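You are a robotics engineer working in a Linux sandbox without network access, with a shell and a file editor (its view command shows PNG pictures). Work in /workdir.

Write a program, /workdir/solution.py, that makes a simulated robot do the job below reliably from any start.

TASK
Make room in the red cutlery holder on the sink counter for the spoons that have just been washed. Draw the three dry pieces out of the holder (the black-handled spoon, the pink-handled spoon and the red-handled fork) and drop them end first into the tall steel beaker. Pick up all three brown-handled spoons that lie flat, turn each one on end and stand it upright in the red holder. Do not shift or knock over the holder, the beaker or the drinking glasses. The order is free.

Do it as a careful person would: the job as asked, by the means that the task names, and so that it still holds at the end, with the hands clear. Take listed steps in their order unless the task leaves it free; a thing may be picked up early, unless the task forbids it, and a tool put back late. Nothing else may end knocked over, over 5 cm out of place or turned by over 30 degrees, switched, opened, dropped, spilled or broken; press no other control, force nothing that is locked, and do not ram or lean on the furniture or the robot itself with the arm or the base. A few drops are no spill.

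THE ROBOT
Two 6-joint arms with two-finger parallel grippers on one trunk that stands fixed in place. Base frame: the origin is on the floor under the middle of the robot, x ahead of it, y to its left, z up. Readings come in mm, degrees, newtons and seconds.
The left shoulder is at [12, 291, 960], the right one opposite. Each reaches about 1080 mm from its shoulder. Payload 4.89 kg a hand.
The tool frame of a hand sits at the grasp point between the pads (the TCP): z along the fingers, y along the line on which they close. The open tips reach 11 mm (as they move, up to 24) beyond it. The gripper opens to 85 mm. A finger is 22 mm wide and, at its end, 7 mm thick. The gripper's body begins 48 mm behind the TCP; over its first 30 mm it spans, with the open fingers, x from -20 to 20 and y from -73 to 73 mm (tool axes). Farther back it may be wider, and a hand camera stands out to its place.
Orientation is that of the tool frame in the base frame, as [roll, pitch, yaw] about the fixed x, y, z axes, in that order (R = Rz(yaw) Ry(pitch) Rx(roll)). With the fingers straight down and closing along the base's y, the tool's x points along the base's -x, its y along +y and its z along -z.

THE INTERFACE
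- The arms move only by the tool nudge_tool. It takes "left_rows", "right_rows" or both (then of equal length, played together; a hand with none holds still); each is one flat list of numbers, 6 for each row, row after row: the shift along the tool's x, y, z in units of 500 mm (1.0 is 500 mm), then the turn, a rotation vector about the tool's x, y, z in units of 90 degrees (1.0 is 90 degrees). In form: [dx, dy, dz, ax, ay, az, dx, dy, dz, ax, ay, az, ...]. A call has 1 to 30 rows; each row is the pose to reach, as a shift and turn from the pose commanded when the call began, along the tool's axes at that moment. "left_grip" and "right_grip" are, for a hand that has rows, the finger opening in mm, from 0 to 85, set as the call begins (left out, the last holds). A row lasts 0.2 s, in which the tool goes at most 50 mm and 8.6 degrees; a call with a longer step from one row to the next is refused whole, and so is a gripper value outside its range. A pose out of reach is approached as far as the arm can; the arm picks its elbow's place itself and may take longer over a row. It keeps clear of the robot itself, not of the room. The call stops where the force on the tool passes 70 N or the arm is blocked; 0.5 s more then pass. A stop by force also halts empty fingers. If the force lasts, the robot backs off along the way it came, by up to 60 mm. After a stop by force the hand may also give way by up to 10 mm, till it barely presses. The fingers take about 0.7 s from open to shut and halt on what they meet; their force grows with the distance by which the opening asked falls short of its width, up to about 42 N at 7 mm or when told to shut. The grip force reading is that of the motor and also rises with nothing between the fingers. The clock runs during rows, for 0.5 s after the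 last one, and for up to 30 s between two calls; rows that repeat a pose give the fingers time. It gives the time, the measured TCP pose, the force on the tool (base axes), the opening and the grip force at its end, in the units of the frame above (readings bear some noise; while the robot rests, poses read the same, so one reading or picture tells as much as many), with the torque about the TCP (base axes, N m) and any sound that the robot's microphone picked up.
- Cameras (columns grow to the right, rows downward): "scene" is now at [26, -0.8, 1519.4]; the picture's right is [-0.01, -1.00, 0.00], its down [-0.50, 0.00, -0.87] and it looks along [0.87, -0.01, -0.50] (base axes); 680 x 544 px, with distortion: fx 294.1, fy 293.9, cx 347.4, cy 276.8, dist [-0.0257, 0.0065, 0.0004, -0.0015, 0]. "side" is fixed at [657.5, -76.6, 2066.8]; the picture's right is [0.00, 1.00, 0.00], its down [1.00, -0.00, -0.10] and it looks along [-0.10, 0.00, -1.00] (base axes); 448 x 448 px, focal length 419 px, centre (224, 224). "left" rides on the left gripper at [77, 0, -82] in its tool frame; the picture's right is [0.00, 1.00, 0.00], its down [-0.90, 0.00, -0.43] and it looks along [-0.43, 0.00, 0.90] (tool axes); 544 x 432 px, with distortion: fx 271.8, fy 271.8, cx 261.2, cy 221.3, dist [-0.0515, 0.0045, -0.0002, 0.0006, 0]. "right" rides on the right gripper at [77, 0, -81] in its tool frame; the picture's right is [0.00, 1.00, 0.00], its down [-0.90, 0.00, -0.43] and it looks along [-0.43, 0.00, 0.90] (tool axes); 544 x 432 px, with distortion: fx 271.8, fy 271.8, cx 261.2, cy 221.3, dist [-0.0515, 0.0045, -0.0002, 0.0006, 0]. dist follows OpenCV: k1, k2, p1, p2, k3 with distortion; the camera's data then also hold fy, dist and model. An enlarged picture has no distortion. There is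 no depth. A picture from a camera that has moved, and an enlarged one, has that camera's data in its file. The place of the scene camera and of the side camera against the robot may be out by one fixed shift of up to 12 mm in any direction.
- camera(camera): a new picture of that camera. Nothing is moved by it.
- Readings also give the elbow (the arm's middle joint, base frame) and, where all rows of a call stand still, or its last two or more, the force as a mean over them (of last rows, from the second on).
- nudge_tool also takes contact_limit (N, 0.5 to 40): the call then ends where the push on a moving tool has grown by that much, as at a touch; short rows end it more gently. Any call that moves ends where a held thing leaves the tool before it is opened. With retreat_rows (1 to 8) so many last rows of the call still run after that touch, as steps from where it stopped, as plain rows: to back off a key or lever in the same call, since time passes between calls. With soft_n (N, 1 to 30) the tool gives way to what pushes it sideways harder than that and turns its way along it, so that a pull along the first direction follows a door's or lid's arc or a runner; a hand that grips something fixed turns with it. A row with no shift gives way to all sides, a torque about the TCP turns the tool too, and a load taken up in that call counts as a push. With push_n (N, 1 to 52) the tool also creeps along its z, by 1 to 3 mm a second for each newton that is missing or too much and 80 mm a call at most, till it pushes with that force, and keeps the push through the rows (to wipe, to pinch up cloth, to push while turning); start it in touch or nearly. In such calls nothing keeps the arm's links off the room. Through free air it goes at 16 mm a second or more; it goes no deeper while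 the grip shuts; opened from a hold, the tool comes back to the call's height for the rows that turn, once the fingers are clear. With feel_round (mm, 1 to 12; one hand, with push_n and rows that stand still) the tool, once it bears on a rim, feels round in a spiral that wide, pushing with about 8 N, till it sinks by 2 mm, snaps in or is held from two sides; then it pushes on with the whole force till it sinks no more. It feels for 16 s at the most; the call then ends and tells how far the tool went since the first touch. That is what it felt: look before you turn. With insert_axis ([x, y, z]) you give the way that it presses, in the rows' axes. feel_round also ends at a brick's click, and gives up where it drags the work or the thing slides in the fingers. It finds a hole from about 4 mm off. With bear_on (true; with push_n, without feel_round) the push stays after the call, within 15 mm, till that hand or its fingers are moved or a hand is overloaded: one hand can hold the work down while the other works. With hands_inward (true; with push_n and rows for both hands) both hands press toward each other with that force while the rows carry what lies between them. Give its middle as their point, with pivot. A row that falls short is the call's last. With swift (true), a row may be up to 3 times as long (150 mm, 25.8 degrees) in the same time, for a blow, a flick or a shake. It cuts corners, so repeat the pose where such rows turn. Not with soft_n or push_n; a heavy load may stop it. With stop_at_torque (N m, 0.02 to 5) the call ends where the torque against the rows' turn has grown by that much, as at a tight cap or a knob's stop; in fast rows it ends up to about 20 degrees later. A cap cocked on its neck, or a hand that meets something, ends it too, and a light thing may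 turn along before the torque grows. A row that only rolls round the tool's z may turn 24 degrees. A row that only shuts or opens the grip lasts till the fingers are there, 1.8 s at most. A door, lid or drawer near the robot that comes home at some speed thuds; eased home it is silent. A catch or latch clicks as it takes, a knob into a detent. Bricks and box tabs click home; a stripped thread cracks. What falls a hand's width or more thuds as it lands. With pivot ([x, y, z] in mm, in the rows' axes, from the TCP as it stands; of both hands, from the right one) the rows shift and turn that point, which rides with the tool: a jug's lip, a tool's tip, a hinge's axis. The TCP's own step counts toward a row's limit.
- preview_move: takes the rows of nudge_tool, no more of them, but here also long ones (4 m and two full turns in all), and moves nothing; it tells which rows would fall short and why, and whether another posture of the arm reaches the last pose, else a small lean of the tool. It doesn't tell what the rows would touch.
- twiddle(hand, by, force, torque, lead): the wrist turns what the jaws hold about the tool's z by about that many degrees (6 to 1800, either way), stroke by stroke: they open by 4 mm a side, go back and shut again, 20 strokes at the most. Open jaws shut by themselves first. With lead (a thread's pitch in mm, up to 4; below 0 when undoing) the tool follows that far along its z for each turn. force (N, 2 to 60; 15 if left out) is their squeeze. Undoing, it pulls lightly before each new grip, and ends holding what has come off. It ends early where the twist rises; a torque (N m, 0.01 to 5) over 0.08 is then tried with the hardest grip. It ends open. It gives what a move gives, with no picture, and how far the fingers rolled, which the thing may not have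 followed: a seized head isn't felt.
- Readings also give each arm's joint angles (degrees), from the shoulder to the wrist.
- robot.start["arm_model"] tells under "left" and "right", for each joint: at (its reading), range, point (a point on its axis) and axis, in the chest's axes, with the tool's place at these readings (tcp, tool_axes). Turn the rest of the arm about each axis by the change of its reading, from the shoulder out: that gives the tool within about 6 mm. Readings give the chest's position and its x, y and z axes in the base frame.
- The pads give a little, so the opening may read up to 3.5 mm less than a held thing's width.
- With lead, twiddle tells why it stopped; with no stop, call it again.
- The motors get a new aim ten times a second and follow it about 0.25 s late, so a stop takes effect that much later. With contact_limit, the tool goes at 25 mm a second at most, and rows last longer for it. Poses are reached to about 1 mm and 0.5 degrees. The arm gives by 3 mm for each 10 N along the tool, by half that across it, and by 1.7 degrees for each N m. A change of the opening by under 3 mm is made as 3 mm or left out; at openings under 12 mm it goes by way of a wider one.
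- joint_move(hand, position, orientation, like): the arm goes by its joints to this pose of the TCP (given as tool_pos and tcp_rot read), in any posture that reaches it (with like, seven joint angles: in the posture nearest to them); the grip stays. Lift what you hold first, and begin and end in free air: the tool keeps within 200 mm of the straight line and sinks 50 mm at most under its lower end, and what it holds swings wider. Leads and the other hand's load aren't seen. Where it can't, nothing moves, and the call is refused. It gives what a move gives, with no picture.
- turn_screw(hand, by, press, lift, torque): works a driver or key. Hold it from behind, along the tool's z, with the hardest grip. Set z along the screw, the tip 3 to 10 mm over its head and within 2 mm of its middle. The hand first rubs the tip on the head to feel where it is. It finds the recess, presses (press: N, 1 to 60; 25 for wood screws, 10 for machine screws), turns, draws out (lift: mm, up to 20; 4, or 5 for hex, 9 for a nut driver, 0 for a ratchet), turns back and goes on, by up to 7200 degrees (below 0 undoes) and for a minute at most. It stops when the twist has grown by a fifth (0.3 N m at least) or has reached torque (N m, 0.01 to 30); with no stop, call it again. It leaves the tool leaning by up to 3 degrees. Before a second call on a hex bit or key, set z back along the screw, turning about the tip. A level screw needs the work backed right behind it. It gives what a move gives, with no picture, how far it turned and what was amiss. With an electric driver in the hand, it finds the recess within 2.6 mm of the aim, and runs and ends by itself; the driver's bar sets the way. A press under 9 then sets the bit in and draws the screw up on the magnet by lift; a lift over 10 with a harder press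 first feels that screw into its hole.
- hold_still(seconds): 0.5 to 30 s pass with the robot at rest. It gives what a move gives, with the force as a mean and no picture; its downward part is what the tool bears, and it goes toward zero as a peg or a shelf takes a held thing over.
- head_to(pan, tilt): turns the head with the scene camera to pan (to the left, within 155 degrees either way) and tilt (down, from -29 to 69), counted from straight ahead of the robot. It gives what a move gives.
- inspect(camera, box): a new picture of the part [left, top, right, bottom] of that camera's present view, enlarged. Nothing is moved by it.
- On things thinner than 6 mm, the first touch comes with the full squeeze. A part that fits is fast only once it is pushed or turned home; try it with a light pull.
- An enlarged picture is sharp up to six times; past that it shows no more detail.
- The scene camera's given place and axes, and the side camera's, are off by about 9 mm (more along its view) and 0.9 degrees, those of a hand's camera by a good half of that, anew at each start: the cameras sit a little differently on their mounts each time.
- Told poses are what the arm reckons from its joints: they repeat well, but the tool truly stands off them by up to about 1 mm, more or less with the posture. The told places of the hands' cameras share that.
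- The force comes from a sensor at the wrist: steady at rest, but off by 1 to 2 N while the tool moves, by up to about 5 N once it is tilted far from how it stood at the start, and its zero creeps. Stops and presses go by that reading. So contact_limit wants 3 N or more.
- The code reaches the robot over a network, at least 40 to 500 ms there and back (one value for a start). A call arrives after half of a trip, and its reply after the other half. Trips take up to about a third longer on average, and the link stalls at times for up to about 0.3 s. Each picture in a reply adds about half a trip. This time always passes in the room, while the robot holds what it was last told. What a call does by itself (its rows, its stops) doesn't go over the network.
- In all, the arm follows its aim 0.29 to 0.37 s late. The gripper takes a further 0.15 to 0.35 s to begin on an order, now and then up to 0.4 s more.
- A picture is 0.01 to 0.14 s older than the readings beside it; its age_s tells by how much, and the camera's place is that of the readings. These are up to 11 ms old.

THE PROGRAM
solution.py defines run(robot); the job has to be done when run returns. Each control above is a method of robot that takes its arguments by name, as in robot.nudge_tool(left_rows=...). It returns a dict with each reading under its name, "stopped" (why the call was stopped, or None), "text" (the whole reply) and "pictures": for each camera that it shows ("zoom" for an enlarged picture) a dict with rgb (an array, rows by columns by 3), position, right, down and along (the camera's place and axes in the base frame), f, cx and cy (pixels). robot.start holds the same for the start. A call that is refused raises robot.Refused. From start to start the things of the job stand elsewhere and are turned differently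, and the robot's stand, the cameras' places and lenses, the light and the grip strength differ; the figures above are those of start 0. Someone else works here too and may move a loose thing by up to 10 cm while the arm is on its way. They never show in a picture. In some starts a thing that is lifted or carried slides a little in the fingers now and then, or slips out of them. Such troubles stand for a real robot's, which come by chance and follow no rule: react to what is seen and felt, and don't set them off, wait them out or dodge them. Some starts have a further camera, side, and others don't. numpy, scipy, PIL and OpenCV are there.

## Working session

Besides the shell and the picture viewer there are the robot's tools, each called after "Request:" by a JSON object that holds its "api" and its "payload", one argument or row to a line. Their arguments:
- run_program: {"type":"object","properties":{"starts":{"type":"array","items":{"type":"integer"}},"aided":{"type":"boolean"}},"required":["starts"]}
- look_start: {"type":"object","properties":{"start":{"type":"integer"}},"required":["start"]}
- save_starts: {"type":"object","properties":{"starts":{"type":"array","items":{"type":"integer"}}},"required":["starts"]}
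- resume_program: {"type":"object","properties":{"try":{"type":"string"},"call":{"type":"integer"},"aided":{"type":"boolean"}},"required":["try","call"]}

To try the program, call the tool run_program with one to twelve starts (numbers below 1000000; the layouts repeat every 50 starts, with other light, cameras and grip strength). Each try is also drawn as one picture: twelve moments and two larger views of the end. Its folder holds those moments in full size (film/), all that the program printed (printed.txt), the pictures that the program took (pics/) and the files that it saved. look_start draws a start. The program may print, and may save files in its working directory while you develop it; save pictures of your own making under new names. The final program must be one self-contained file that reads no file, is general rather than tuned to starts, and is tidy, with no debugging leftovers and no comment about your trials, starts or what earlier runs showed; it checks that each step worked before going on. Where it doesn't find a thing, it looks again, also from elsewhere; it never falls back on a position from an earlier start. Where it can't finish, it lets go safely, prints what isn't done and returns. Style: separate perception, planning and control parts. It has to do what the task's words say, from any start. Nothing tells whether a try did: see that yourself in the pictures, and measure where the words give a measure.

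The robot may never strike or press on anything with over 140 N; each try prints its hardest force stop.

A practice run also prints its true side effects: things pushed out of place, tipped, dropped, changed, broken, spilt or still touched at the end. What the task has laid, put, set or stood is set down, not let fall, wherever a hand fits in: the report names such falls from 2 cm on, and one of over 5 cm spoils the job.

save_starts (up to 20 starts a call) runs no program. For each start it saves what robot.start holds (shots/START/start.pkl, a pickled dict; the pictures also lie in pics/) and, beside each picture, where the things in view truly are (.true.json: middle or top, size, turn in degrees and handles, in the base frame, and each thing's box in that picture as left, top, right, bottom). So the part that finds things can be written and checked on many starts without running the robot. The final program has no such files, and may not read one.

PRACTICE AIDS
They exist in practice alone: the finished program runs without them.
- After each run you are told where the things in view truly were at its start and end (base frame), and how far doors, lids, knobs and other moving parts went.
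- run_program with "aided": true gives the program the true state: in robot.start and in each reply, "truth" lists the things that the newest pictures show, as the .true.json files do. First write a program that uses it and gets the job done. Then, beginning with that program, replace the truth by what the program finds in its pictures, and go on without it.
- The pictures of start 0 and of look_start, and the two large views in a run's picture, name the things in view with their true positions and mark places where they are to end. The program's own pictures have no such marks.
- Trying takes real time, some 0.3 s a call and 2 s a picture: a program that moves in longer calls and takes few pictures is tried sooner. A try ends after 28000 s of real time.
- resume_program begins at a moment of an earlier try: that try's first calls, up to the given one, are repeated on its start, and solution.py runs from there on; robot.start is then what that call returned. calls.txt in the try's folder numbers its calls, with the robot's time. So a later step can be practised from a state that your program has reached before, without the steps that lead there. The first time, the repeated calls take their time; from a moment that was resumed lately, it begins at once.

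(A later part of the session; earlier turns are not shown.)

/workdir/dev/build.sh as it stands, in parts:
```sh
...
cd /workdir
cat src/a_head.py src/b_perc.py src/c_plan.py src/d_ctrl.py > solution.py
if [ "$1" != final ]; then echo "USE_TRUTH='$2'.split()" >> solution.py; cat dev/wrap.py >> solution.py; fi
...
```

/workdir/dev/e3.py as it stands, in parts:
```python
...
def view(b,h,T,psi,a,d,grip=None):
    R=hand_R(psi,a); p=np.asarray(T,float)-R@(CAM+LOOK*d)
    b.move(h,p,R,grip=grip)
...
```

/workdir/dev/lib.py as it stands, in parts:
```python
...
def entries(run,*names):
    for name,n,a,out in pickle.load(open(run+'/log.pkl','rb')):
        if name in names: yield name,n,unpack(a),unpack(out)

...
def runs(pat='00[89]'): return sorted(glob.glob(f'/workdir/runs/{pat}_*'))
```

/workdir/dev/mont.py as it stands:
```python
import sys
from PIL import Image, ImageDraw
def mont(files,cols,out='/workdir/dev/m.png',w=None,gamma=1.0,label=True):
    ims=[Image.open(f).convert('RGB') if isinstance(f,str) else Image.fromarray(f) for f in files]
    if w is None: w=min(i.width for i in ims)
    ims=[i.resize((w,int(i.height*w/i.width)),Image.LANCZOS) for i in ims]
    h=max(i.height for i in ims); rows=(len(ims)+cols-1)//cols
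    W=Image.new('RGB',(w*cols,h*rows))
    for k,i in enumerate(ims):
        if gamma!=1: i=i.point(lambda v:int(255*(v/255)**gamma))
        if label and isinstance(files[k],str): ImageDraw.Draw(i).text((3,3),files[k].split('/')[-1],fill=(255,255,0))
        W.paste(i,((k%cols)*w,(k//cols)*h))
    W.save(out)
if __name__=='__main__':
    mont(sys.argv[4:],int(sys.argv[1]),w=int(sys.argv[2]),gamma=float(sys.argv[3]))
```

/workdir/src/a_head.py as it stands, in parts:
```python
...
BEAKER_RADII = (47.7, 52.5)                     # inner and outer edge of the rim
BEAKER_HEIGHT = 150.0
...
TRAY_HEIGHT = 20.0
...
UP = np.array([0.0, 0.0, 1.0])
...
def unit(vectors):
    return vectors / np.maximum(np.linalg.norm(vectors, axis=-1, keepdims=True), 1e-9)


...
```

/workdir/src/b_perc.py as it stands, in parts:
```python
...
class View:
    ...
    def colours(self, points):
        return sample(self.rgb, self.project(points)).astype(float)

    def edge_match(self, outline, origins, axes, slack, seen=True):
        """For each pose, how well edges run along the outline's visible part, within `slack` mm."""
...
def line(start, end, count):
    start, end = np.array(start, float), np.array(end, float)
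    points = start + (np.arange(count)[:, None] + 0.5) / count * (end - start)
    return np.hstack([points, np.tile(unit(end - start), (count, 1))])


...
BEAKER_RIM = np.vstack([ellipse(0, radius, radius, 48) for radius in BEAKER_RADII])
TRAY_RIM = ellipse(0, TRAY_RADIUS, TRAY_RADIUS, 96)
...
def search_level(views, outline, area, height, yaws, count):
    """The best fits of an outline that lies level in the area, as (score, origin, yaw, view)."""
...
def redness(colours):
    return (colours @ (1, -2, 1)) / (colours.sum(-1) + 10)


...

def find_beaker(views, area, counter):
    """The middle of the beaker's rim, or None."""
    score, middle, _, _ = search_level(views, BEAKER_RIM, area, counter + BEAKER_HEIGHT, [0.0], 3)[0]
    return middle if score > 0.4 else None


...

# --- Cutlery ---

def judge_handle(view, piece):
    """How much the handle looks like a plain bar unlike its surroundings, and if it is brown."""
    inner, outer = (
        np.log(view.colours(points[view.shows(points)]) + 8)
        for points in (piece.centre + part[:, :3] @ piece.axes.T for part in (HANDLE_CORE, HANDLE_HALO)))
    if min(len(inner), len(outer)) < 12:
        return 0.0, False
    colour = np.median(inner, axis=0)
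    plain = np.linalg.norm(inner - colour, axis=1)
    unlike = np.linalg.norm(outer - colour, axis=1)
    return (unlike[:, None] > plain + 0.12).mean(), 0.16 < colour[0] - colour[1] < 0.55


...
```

```bash
cd /workdir && python3 - <<'E'
p='src/b_perc.py'; s=open(p).read()
a=s.index("def find_beaker("); b=s.index("# --- Cutlery ---")
s=s[:a]+'''def beaker_flanks(view, rim):
    """How clearly the upright sides of a beaker show under this rim."""
    sideways = unit(np.cross(UP, view.position - rim)) * np.mean(BEAKER_RADII)
    flanks = np.vstack([line(side * sideways - 10 * UP, side * sideways - BEAKER_HEIGHT * UP, 16)
                        for side in (-1, 1)])
    return view.edge_match(flanks, rim[None], np.eye(3)[None], 1.5)[0]


def find_beaker(views, area, counter):
    """The middle of the beaker's rim, or None."""
    fits = search_level(views, BEAKER_RIM, area, counter + BEAKER_HEIGHT, [0.0], 8)
    fits = [(score + 0.4 * beaker_flanks(view, rim), rim) for score, rim, _, view in fits if score > 0.6]
    return max(fits, key=lambda fit: fit[0], default=(0, None))[1]


def tray_pinkness(view, middle):
    inside, outside = (
        np.percentile(redness(view.colours(middle + TRAY_RIM[:, :3] * scale)), 60) for scale in (0.9, 1.2))
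    return np.clip((inside - outside) / 0.04, 0, 1)


def find_tray(views, area, counter):
    """The middle of the pink tray that the glasses stand on, or None."""
    fits = search_level(views, TRAY_RIM, area, counter + TRAY_HEIGHT, [0.0], 16)
    score, middle = max(((score * tray_pinkness(view, middle), middle) for score, middle, _, view in fits),
                        key=lambda fit: fit[0])
    return middle if score > 0.2 else None


'''+s[b:]
s=s.replace("return (unlike[:, None] > plain + 0.12).mean(), 0.16 < colour[0] - colour[1] < 0.55","""red, green, blue = colour
    return (unlike[:, None] > plain + 0.12).mean(), blue < green and blue + 0.3 < red < green + 0.58""")
open(p,'w').write(s)
E
cd dev; cat > t14.py <<'E'
from lib import *
for run in runs():
    n,k,a,b=next(entries(run,'find_beaker'))
    f=search_level(a[0],BEAKER_RIM,a[1],a[2]+150,[0.],8)
    n,k,a,t=next(entries(run,'find_tray'))
    g=sorted([(round(s*tray_pinkness(v,m),2),round(s,2),round(np.linalg.norm(m-t))) for s,m,_,v in search_level(a[0],TRAY_RIM,a[1],a[2]+20,[0.],16)])[::-1]
    print(*[f'{x[0]:.2f},{beaker_flanks(x[3],x[1]):.2f},{np.linalg.norm(x[1]-b):.0f}' for x in f if x is f[0] or np.linalg.norm(x[1]-f[0][1])>10][:3],'|',*[','.join(map(str,x)) for x in g[:1]+[x for x in g if x[2]>50][:1]])
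E
python3 t14.py
```

```text
0.83,0.47,13 0.75,-0.22,958 0.73,-0.60,418 | 0.64,0.64,14 0.41,0.41,302
0.92,0.35,8 0.58,0.16,331 0.53,-0.35,873 | 0.52,0.52,10 0.42,0.42,271
0.87,0.51,17 0.82,-0.28,987 0.81,-0.29,983 | 0.64,0.64,28 0.02,0.3,765
0.94,0.27,4 0.81,-0.17,851 0.79,-0.26,851 | 0.49,0.49,1 0.34,0.34,285
0.87,0.30,11 0.70,-0.32,773 0.69,0.01,259 | 0.47,0.47,15 0.4,0.4,289
0.91,0.49,24 0.49,0.22,485 0.45,-0.20,302 | 0.55,0.55,29 0.31,0.31,270
0.92,0.49,4 0.78,-0.29,939 0.73,-0.24,941 | 0.7,0.7,2 0.37,0.37,288
0.89,0.64,23 0.86,-0.25,949 0.84,-0.25,946 | 0.67,0.67,26 0.32,0.32,292
0.93,0.42,10 0.73,-0.24,366 0.58,0.25,531 | 0.51,0.51,14 0.42,0.42,303
0.90,0.18,6 0.77,-0.14,350 0.76,-0.28,348 | 0.5,0.5,13 0.0,0.47,322
0.88,0.49,10 0.73,-0.39,858 0.56,0.34,323 | 0.47,0.47,9 0.38,0.38,282
0.86,0.47,4 0.80,-0.26,974 0.75,-0.27,978 | 0.73,0.73,8 0.35,0.35,527
```

```bash
cd /workdir && wc -l src/*.py dev/*.py dev/*.sh && cat src/a_head.py
```

```text
   135 src/a_head.py
   465 src/b_perc.py
   361 src/c_plan.py
   335 src/d_ctrl.py
    56 dev/base.py
    66 dev/cal_test.py
    34 dev/e1.py
    42 dev/e2.py
    29 dev/e3.py
    47 dev/lib.py
    31 dev/meas.py
    15 dev/mont.py
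    10 dev/summ.py
    18 dev/t1.py
    26 dev/t10.py
    11 dev/t11.py
    14 dev/t12.py
    13 dev/t13.py
     7 dev/t14.py
    29 dev/t15.py
    10 dev/t16.py
    31 dev/t2.py
     9 dev/t3.py
    28 dev/t4.py
    16 dev/t5.py
    12 dev/t6.py
    14 dev/t7.py
    19 dev/t8.py
    21 dev/t9.py
   100 dev/wrap.py
     6 dev/build.sh
  2010 total
"""Move the dry cutlery from the red holder to the beaker; stand the washed spoons in the holder.

Every piece is carried by the sides of its head, so that it goes into its container handle first.
The file has four parts: shared geometry, perception, planning and control. Lengths are in mm and
angles in degrees, in the robot's base frame unless said otherwise.
"""
import heapq
import itertools
import math
from dataclasses import dataclass, field, replace

import cv2
import numpy as np
from scipy.optimize import least_squares
from scipy.spatial.transform import Rotation

# ==================================================================================================
# Shared geometry
# ==================================================================================================

COUNTER_HEIGHT = 920.0                          # nominal; measured when the cameras are calibrated
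WORK_AREA = ((380.0, -620.0), (1020.0, 680.0))  # corners of the area that the arms can serve
HOLDER_HALF = np.array([50.0, 82.0])            # half depth and half width at the rim
HOLDER_HEIGHT = 165.0
HOLDER_WALL = 4.0
HOLDER_FLOOR = 4.0
BEAKER_RADII = (47.7, 52.5)                     # inner and outer edge of the rim
BEAKER_HEIGHT = 150.0
BEAKER_FLOOR = 7.0
TRAY_RADIUS = 125.0
TRAY_HEIGHT = 20.0
GLASS_HEIGHT = 100.0
HALF_LENGTH = 92.5                              # of a piece of cutlery
HALF_THICKNESS = 4.0
HANDLE_WIDTH = 14.0
HEAD_WIDTH = {"spoon": 30.0, "fork": 19.0}      # as the fingers feel it
HEAD_MIDDLE = 66.0                              # from the middle of the piece

CAMERA_IN_TOOL = np.array([77.0, 0.0, -82.0])
SIGHT_IN_TOOL = np.array([-0.431, 0.0, 0.902])
UP = np.array([0.0, 0.0, 1.0])
FINGERS_DOWN = np.diag([1.0, -1.0, -1.0])


def unit(vectors):
    return vectors / np.maximum(np.linalg.norm(vectors, axis=-1, keepdims=True), 1e-9)


def heading(yaw):
    """Level unit vector(s) for the given yaw(s)."""
    angle = np.radians(yaw)
    return np.stack([np.cos(angle), np.sin(angle), np.zeros_like(angle)], -1)


def yaw_axes(yaw):
    """Rotation matrices about the vertical."""
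    ahead = heading(yaw)
    return np.stack([ahead, np.cross(UP, ahead), np.broadcast_to(UP, ahead.shape)], -1)


def yaw_of(vector):
    return math.degrees(math.atan2(vector[1], vector[0]))


def wrap(angle):
    return (angle + 180.0) % 360.0 - 180.0


def place(points, origins, axes):
    """Points given in a body's frame, for each of many poses of that body."""
    return origins[:, None, :] + points @ np.swapaxes(axes, 1, 2)


def tool_axes(pose):
    """Tool axes of hand pose(s) [x, y, z, yaw, roll, pitch].

    At zero roll and pitch the fingers point down and the camera stands out towards the yaw.
    Pitch swings the fingers towards the yaw, which brings the camera on top.
    """
    angles = np.asarray(pose)[..., 3:] * (1, 1, -1)
    return Rotation.from_euler("ZXY", angles, degrees=True).as_matrix() @ FINGERS_DOWN


def hand_pose(position, axes):
    angles = Rotation.from_matrix(axes @ FINGERS_DOWN).as_euler("ZXY", degrees=True)
    return np.concatenate([position, angles * (1, 1, -1)])


def shifted(pose, shift):
    return np.concatenate([pose[:3] + shift, pose[3:]])


def finger_reach(opening):
    """How far the tips reach beyond the TCP; the fingers swing on 57 mm links."""
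    return 24.0 - 0.925 * (57.0 - math.sqrt(57.0 ** 2 - (opening / 2 - 5) ** 2))


@dataclass(eq=False)
class Piece:
    """A piece of cutlery. Its axes run towards the head, across the head and through its face."""
    kind: str
    centre: np.ndarray
    axes: np.ndarray
    score: float = 0.0
    brown: bool = False

    @property
    def along(self):
        return self.axes[:, 0]

    def point(self, distance):
        return self.centre + np.multiply.outer(distance, self.along)

    def into_tool(self, pose):
        axes = tool_axes(pose)
        return replace(self, centre=(self.centre - pose[:3]) @ axes, axes=axes.T @ self.axes)

    def out_of_tool(self, pose):
        axes = tool_axes(pose)
        return replace(self, centre=pose[:3] + axes @ self.centre, axes=axes @ self.axes)


@dataclass(eq=False)
class Holder:
    """The cutlery holder: the middle of its rim, and the yaw of the divider in it."""
    rim: np.ndarray
    yaw: float

    def local(self, points):
        return (points - self.rim) @ yaw_axes(self.yaw)

    def world(self, points):
        return self.rim + np.asarray(points) @ yaw_axes(self.yaw).T
```

```bash
cd /workdir && sed -n 1,420p src/b_perc.py
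```

```text
# ==================================================================================================
# Perception
# ==================================================================================================

class View:
    """A picture with its camera. `mount` corrects the told camera pose: shift, then turn."""

    def __init__(self, picture, mount=(0.0,) * 6):
        told = Rotation.from_matrix(
            np.column_stack([picture["right"], picture["down"], picture["along"]]))
        self.rgb = picture["rgb"]
        self.position = np.asarray(picture["position"], float) + told.apply(mount[:3])
        self.axes = (told * Rotation.from_rotvec(mount[3:6], degrees=True)).as_matrix()
        self.focal = np.array([picture["f"], picture.get("fy", picture["f"])])
        self.middle = np.array([picture["cx"], picture["cy"]])
        self.distortion = np.asarray(picture.get("dist", np.zeros(5)), float)
        self.size = np.array(self.rgb.shape[1::-1])
        self.clear = np.pad(np.ones(self.size[::-1] - 6, np.uint8), 3)
        self.edge_fields = {}

    def hide(self, corners):
        """Leave what lies behind a convex body out of all matching."""
        hull = cv2.convexHull(np.rint(self.project(corners)).astype(np.int32))
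        cv2.fillConvexPoly(self.clear, hull, 0)

    def hide_fingers(self, pose, opening):
        tip, pad = finger_reach(opening), opening / 2
        sections = [(11, pad, pad + 11, tip), (13, pad, pad + 17, tip - 39),
                    (17, pad + 1, pad + 19, tip - 42), (18, pad / 2 + 2, 68, -60)]
        for side, pair in itertools.product((-1, 1), zip(sections, sections[1:])):
            corners = [(x, side * y, z) for half, *span, z in pair for x in (-half, half) for y in span]
            self.hide(pose[:3] + np.array(corners) @ tool_axes(pose).T)

    def project(self, points):
        seen = (points - self.position) @ self.axes
        flat = np.clip(seen[..., :2] / np.maximum(seen[..., 2:], 1e-3), -2.0, 2.0)
        if self.distortion.any():
            k1, k2, p1, p2, k3 = self.distortion
            x, y = flat[..., 0], flat[..., 1]
            square = x * x + y * y
            gain = 1 + square * (k1 + square * (k2 + square * k3))
            flat = np.stack([x * gain + 2 * p1 * x * y + p2 * (square + 2 * x * x),
                             y * gain + 2 * p2 * x * y + p1 * (square + 2 * y * y)], -1)
        return flat * self.focal + self.middle

    def shows(self, points):
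        return sample(self.clear, self.project(points)) > 0

    def on_plane(self, pixels, height):
        flat = ((pixels - self.middle) / self.focal).reshape(-1, 1, 2)
        flat = cv2.undistortPoints(flat, np.eye(3), self.distortion).reshape(-1, 2)
        rays = np.column_stack([flat, np.ones(len(flat))]) @ self.axes.T
        return self.position + rays * (height - self.position[2]) / rays[:, 2:]

    def pixels_per_mm(self, point):
        return self.focal[0] / max((point - self.position) @ self.axes[:, 2], 50.0)

    def colours(self, points):
        return sample(self.rgb, self.project(points)).astype(float)

    def edge_match(self, outline, origins, axes, slack, seen=True):
        """For each pose, how well edges run along the outline's visible part, within `slack` mm."""
        blur = round(slack * self.pixels_per_mm(origins[0]) * 2) / 2
        if blur not in self.edge_fields:
            edges = edge_field(self.rgb, self.clear, blur)
            self.edge_fields[blur] = np.dstack([edges, self.clear]) * self.clear[..., None]
        pixels = self.project(place(outline[:, :3], origins, axes))
        ahead = self.project(place(outline[:, :3] + outline[:, 3:], origins, axes))
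        found = sample(self.edge_fields[blur], pixels)
        match = (found[..., :2] * doubled(unit(ahead - pixels))).sum(-1)
        return (match * seen).mean(1) / (0.8 * (found[..., 2] * seen).mean(1) + 0.2)


def sample(image, pixels):
    """The image's values at the given pixels; zero outside it."""
    columns, rows = np.moveaxis(np.rint(pixels).astype(int), -1, 0)
    inside = (columns >= 0) & (columns < image.shape[1]) & (rows >= 0) & (rows < image.shape[0])
    values = image[rows * inside, columns * inside]
    values[~inside] = 0
    return values


def doubled(directions):
    """Directions with their angle doubled, so that opposite ones become equal."""
    x, y = directions[..., 0], directions[..., 1]
    return np.stack([x * x - y * y, 2 * x * y], -1)


def edge_field(rgb, mask, blur):
    """Doubled edge direction at each pixel; its length nears 1 wherever an edge is clear."""
    tones = cv2.GaussianBlur(np.log(rgb.astype(np.float32) + 25), (0, 0), 1.0)
    slopes = np.stack([cv2.Sobel(tones, -1, 1, 0), cv2.Sobel(tones, -1, 0, 1)], -1) / 8
    energy = (slopes ** 2).sum((2, 3))
    edges = -doubled(slopes).sum(2) * (mask / (energy + 0.025 ** 2))[..., None]
    return cv2.GaussianBlur(edges, (0, 0), max(blur, 0.5))


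def plan_image(views, corner, shape, height, step):
    """The views laid onto a level plane (columns along x, rows along y), and where they reach."""
    rows, columns = np.indices(shape)
    points = np.stack([corner[0] + columns * step, corner[1] + rows * step,
                       np.full(shape, height)], -1)
    image, covered = np.zeros((*shape, 3), np.uint8), np.zeros(shape, bool)
    for view in views:
        pixels = view.project(points).astype(np.float32)
        inside = view.shows(points)
        blur = 0.35 * step * view.pixels_per_mm(points.mean((0, 1)))
        smooth = cv2.GaussianBlur(view.rgb, (0, 0), blur)
        image[inside] = cv2.remap(smooth, pixels, None, cv2.INTER_CUBIC)[inside]
        covered |= inside
    return image, covered


def climb(score, start, spread, rounds=9, count=200):
    """Maximise a score of many parameter rows near `start` by the cross-entropy method."""
    random = np.random.default_rng(0)
    mean, covariance = np.array(start, float), np.diag(np.square(spread))
    for _ in range(rounds):
        trials = np.vstack([mean, random.multivariate_normal(mean, covariance, count)])
        best = trials[np.argsort(-score(trials))[:count // 12]]
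        mean, covariance = best.mean(0), 0.85 * np.cov(best.T) + 0.15 * covariance
    return mean, float(score(mean[None])[0])


# --- Outlines: rows of [point, direction] in the frame of the thing ---

def line(start, end, count):
    start, end = np.array(start, float), np.array(end, float)
    points = start + (np.arange(count)[:, None] + 0.5) / count * (end - start)
    return np.hstack([points, np.tile(unit(end - start), (count, 1))])


def ellipse(middle, half_x, half_y, count):
    spokes = heading(np.arange(count) * 360.0 / count)
    scale = (half_x, half_y, 0.0)
    return np.hstack([spokes * scale + (middle, 0, 0), unit(np.cross(UP, spokes) * scale)])


def bar(start, end, width, count, middle=0.0, height=0.0):
    """The two long edges of a strip that runs along x."""
    return np.vstack([line((start, y, height), (end, y, height), count)
                      for y in (middle - width / 2, middle + width / 2)])


HANDLE_SIDES = bar(-HALF_LENGTH, 0, HANDLE_WIDTH, 9, height=1.0)
HANDLE_ENDS = np.vstack([line((x, -6, 2), (x, 6, 2), 6) for x in (-HALF_LENGTH, 0)])
HANDLE_CORE = bar(-88, -4, 5, 20, height=3.0)
HANDLE_HALO = np.vstack([bar(-90, 0, 26, 14), bar(-125, -98, 4, 5), bar(6, 25, 16, 2)])
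NECK = bar(4, 38, 6, 4, height=2.0)
TINES = (-9.7, -3.25, 3.25, 9.7)
HEADS = {
    "spoon": ellipse(HEAD_MIDDLE, 27.5, 17.7, 28) + (0, 0, 2, 0, 0, 0),
    "fork": np.vstack([*(bar(60, 92, 3.2, 2, y) for y in TINES), bar(39, 56, 23, 3),
                       *(line((93.3, y - 1, 0), (93.3, y + 1, 0), 2) for y in TINES),
                       *(line((38, 4 * side, 0), (38, 11 * side, 0), 3) for side in (-1, 1)),
                       line((57, -11, 0), (57, 11, 0), 6)]),
}
WHOLE = {kind: np.vstack([HANDLE_SIDES, HANDLE_ENDS, NECK, head]) for kind, head in HEADS.items()}
BEAKER_RIM = np.vstack([ellipse(0, radius, radius, 48) for radius in BEAKER_RADII])
TRAY_RIM = ellipse(0, TRAY_RADIUS, TRAY_RADIUS, 96)


def around(point, reach):
    """A square search area."""
    return point[:2] - reach, point[:2] + reach


def level_poses(parameters, height):
    """Origins and axes for rows of [x, y, yaw, apparent scale]."""
    origins = np.column_stack([parameters[:, :2], np.full(len(parameters), height)])
    return origins, yaw_axes(parameters[:, 2]) * parameters[:, 3, None, None]


def refine_level(view, outline, origin, yaw, play):
    """The best fit of a level outline within a few times `play`, as (score, origin, yaw)."""
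    def score(rows, slack):
        return view.edge_match(outline, *level_poses(rows, origin[2]), slack) - 12 * (rows[:, 3] - 1) ** 2

    fit = (*origin[:2], yaw, 1.0)
    fit, _ = climb(lambda rows: score(rows, 1.3), fit, (play, play, 2, 0.025), rounds=4, count=150)
    fit, best = climb(lambda rows: score(rows, 0.5), fit, (1, 1, 1, 0.012), rounds=5, count=120)
    return best, np.append(fit[:2], origin[2]), fit[2]


def clearest(views, points):
    """The view that shows the points most fully and in most detail."""
    return max(views, key=lambda view: view.shows(points).mean() ** 4 * view.pixels_per_mm(points[0]))


def search_level(views, outline, area, height, yaws, count):
    """The best fits of an outline that lies level in the area, as (score, origin, yaw, view)."""
    step = 1.5
    corner = np.array(area[0])
    shape = tuple(((np.array(area[1]) - corner) / step).astype(int)[::-1])
    image, covered = plan_image(views, corner, shape, height, step)
    edges = edge_field(image, cv2.erode(covered.astype(np.uint8), np.ones((7, 7))), 0.7)
    radius = int(np.linalg.norm(outline[:, :2], axis=1).max() / step) + 2
    best, best_yaw = np.full(shape, -1.0), np.zeros(shape)
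    for yaw in yaws:
        turn = yaw_axes(yaw)[:2, :2].T
        columns, rows = np.rint(outline[:, :2] @ turn / step).astype(int).T + radius
        kernel = np.zeros((2 * radius + 1, 2 * radius + 1, 2), np.float32)
        np.add.at(kernel, (rows, columns), doubled(outline[:, 3:5] @ turn) / len(outline))
        match = sum(cv2.filter2D(edges[..., k], -1, kernel[..., k], borderType=cv2.BORDER_CONSTANT)
                    for k in range(2))
        best_yaw[match > best] = yaw
        best = np.maximum(best, match)
    fits = []
    for _ in range(count):
        row, column = np.unravel_index(best.argmax(), shape)
        cv2.circle(best, (int(column), int(row)), int(18 / step), -1.0, -1)
        origin = np.append(corner + step * np.array([column, row]), height)
        yaw = best_yaw[row, column]
        view = clearest(views, origin + outline[:, :3] @ yaw_axes(yaw).T)
        fits.append((*refine_level(view, outline, origin, yaw, 2.0), view))
    return sorted(fits, key=lambda fit: -fit[0])


# --- Calibration of a hand camera ---

def match_patches(first, second, middle, height, reach):
    """Pixels of the same spots of the counter's pattern in two views."""
    corner, shape, half = middle[:2] - (200, 300), (600, 400), 18
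    plans, shared = [], np.ones(shape, np.uint8)
    for view in (first, second):
        image, covered = plan_image([view], corner, shape, height, 1.0)
        tones = np.log(image.astype(np.float32).mean(2) + 8)
        plans.append(cv2.GaussianBlur(tones, (0, 0), 1) - cv2.GaussianBlur(tones, (0, 0), 6))
        shared &= covered
    wide = half + reach
    shared = cv2.erode(shared, np.ones((2 * wide + 1, 2 * wide + 1)), borderValue=0)
    pairs = []
    for row, column in np.argwhere(shared[::20, ::20]) * 20:
        likeness = cv2.matchTemplate(
            plans[1][row - wide:row + wide + 1, column - wide:column + wide + 1],
            plans[0][row - half:row + half + 1, column - half:column + half + 1],
            cv2.TM_CCOEFF_NORMED)
        _, peak, _, (x, y) = cv2.minMaxLoc(likeness)
        if peak < 0.8 or not (0 < x < 2 * reach and 0 < y < 2 * reach):
            continue
        before = np.array([likeness[y, x - 1], likeness[y - 1, x]])
        after = np.array([likeness[y, x + 1], likeness[y + 1, x]])
        bend = before + after - 2 * peak
        if bend.max() < -0.03:
            spot = corner + (column, row)
            shift = np.array([x, y]) - reach + (before - after) / (2 * bend)
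            pairs.append([(*spot, height), (*(spot + shift), height)])
    pairs = np.reshape(pairs, (-1, 2, 3))
    return first.project(pairs[:, 0]), second.project(pairs[:, 1])


def calibrate(pictures, middle):
    """The mount correction and counter height at which the pictures agree, or None."""
    spread = np.array([5, 5, 5, 0.5, 0.5, 0.5, 3])

    def mismatch(fit, matches):
        views, height = [View(picture, fit) for picture in pictures], COUNTER_HEIGHT + fit[6]
        return np.concatenate([(views[i].on_plane(a, height) - views[j].on_plane(b, height))[:, :2]
                               for i, j, a, b in matches]).ravel()

    fit = np.zeros(7)
    stages = [(count, 14, 10.0) for count in range(2, len(pictures) + 1)] + [(len(pictures), 4, 1.0)]
    for count, reach, caution in stages:
        views = [View(picture, fit) for picture in pictures]
        matches = [(i, j, *match_patches(views[i], views[j], middle, COUNTER_HEIGHT + fit[6], reach))
                   for i, j in itertools.combinations(range(count), 2)]
        matches = [match for match in matches if len(match[2]) >= 15]
        if len(matches) < count - 1:
            return None
        fit = least_squares(lambda x, m=matches, c=caution: np.append(mismatch(x, m), c * x / spread),
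                            fit, loss="soft_l1", f_scale=0.5 * caution).x
    if np.median(np.abs(mismatch(fit, matches))) > 0.6:
        return None
    return fit[:6], COUNTER_HEIGHT + fit[6]


# --- Containers ---

def holder_outline(eye=None):
    """The edges of the holder's rim and divider; with an eye, those that stand out to it."""
    radius = 15.5
    core = np.append(HOLDER_HALF - radius, 0.0)
    normals = list(heading(np.arange(15.0, 360, 30)))
    points = [core * np.sign(normal) for normal in normals]
    for axis, sign in itertools.product((0, 1), (-1, 1)):
        for share in np.linspace(-0.95, 0.95, 18 - 8 * axis):
            points.append(core * np.where(np.arange(3) == axis, sign, share))
            normals.append(np.eye(3)[axis] * sign)
    points, normals = np.array(points), np.array(normals)
    outer, inner = (np.hstack([points + normals * out - 1.8 * UP, np.cross(UP, normals)])
                    for out in (radius, radius - HOLDER_WALL))
    if eye is not None:
        facing = ((eye - outer[:, :3]) * normals).sum(1) > 0
        outer, inner = outer[~facing], inner[facing]
    return np.vstack([outer, inner, bar(-40, 44, HOLDER_WALL, 6, height=-5.8)])


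def redness(colours):
    return (colours @ (1, -2, 1)) / (colours.sum(-1) + 10)


def refine_holder(view, holder):
    """The holder's pose near the given one, and how clearly its red rim shows there."""
    outline = holder_outline(holder.local(view.position))
    score, rim, yaw = refine_level(view, outline, holder.rim, holder.yaw, 3.0)
    holder = Holder(rim, wrap(2 * yaw) / 2)
    inside = holder.world(outline[:, :3] * 0.93)
    red = redness(view.colours(inside[view.shows(inside)])) > 0.12
    return holder, score * red.sum() / max(len(red), 1)


def find_holder(views, area, counter):
    """The holder, or None."""
    fits = search_level(views, holder_outline(), area, counter + HOLDER_HEIGHT,
                        np.arange(-90, 90, 4.0), 6)
    holder, score = max((refine_holder(view, Holder(rim, yaw))
                         for _, rim, yaw, view in fits), key=lambda fit: fit[1])
    return holder if score > 0.35 else None


def beaker_flanks(view, rim):
    """How clearly the upright sides of a beaker show under this rim."""
    sideways = unit(np.cross(UP, view.position - rim)) * np.mean(BEAKER_RADII)
    flanks = np.vstack([line(side * sideways - 10 * UP, side * sideways - BEAKER_HEIGHT * UP, 16)
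                        for side in (-1, 1)])
    return view.edge_match(flanks, rim[None], np.eye(3)[None], 1.5)[0]


def find_beaker(views, area, counter):
    """The middle of the beaker's rim, or None."""
    fits = search_level(views, BEAKER_RIM, area, counter + BEAKER_HEIGHT, [0.0], 8)
    fits = [(score + 0.4 * beaker_flanks(view, rim), rim) for score, rim, _, view in fits if score > 0.6]
    return max(fits, key=lambda fit: fit[0], default=(0, None))[1]


def tray_pinkness(view, middle):
    inside, outside = (
        np.percentile(redness(view.colours(middle + TRAY_RIM[:, :3] * scale)), 60) for scale in (0.9, 1.2))
    return np.clip((inside - outside) / 0.04, 0, 1)


def find_tray(views, area, counter):
    """The middle of the pink tray that the glasses stand on, or None."""
    fits = search_level(views, TRAY_RIM, area, counter + TRAY_HEIGHT, [0.0], 16)
    score, middle = max(((score * tray_pinkness(view, middle), middle) for score, middle, _, view in fits),
                        key=lambda fit: fit[0])
    return middle if score > 0.2 else None


# --- Cutlery ---

def judge_handle(view, piece):
    """How much the handle looks like a plain bar unlike its surroundings, and if it is brown."""
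    inner, outer = (
        np.log(view.colours(points[view.shows(points)]) + 8)
        for points in (piece.centre + part[:, :3] @ piece.axes.T for part in (HANDLE_CORE, HANDLE_HALO)))
    if min(len(inner), len(outer)) < 12:
        return 0.0, False
    colour = np.median(inner, axis=0)
    plain = np.linalg.norm(inner - colour, axis=1)
    unlike = np.linalg.norm(outer - colour, axis=1)
    red, green, blue = colour
    return (unlike[:, None] > plain + 0.12).mean(), blue < green and blue + 0.3 < red < green + 0.58


def find_lying(views, area, counter, kinds, count=8):
    """The pieces of the given kinds that lie flat in the area, the clearest first."""
    candidates = []
    for kind in kinds:
        for score, centre, yaw, view in search_level(
                views, WHOLE[kind], area, counter + HALF_THICKNESS + 1, np.arange(0, 360, 3.0), count):
            piece = Piece(kind, centre, yaw_axes(yaw))
            solidity, piece.brown = judge_handle(view, piece)
            piece.score = solidity * score
            candidates.append(piece)
    return distinct(candidates, LYING_MIN, np.linspace(-70, 70, 8))
LYING_MIN=0.1


def distinct(pieces, least_score, stations):
    """The clear pieces, less those that are only a poorer fit to the same spot."""
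    kept = []
    for piece in sorted(pieces, key=lambda p: -p.score):
        spots = piece.point(stations)[:, None]
        overlaps = [np.linalg.norm(spots - other.point(stations), axis=-1).min(1) < 16
                    for other in kept]
        if piece.score > least_score and all(overlap.mean() < 0.2 for overlap in overlaps):
            kept.append(piece)
    return kept


def standing_poses(rows, holder):
    """Origins and axes for rows of [head x, head y, foot x, foot y, spin] in the holder's frame."""
    lean = (rows[:, :2] - rows[:, 2:4]) / (HALF_LENGTH + HEAD_MIDDLE)
    along = unit(np.column_stack([lean, np.sqrt(np.maximum(1 - (lean ** 2).sum(1), 0.1))]))
    across = unit(np.cross(along, heading(rows[:, 4])))
    feet = np.column_stack([rows[:, 2:4], np.full(len(rows), HOLDER_FLOOR + 1 - HOLDER_HEIGHT)])
    axes = np.stack([along, across, np.cross(along, across)], -1)
    return holder.world(feet + along * HALF_LENGTH), yaw_axes(holder.yaw) @ axes


def standing_score(rows, outline, views, holder, slack):
    """Edge match of the part of each posed outline that the holder's walls leave in sight."""
    origins, axes = standing_poses(rows, holder)
    points = holder.local(place(outline[:, :3], origins, axes))
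    inner = HOLDER_HALF - HOLDER_WALL
    total, weight = 0.0, 0.0
    for view in views:
        eye = holder.local(view.position)
        crossing = eye[:2] + (points - eye)[..., :2] * eye[2] / (eye[2] - points[..., 2:])
        seen = (points[..., 2] > 0) | (np.abs(crossing) < inner).all(-1)
        sight = unit(view.position - origins - HEAD_MIDDLE * axes[:, :, 0])
        facing = np.abs((sight * axes[:, :, 2]).sum(1))
        total += facing * view.edge_match(outline, origins, axes, slack, seen)
        weight += facing
    trespass = (np.maximum(np.abs(rows[:, 2:4]) - inner, 0).sum(1)
                + np.maximum(-rows[:, 3] * np.sign(rows[:, 1]), 0))
    return total / np.maximum(weight, 0.9) - 0.01 * trespass
```

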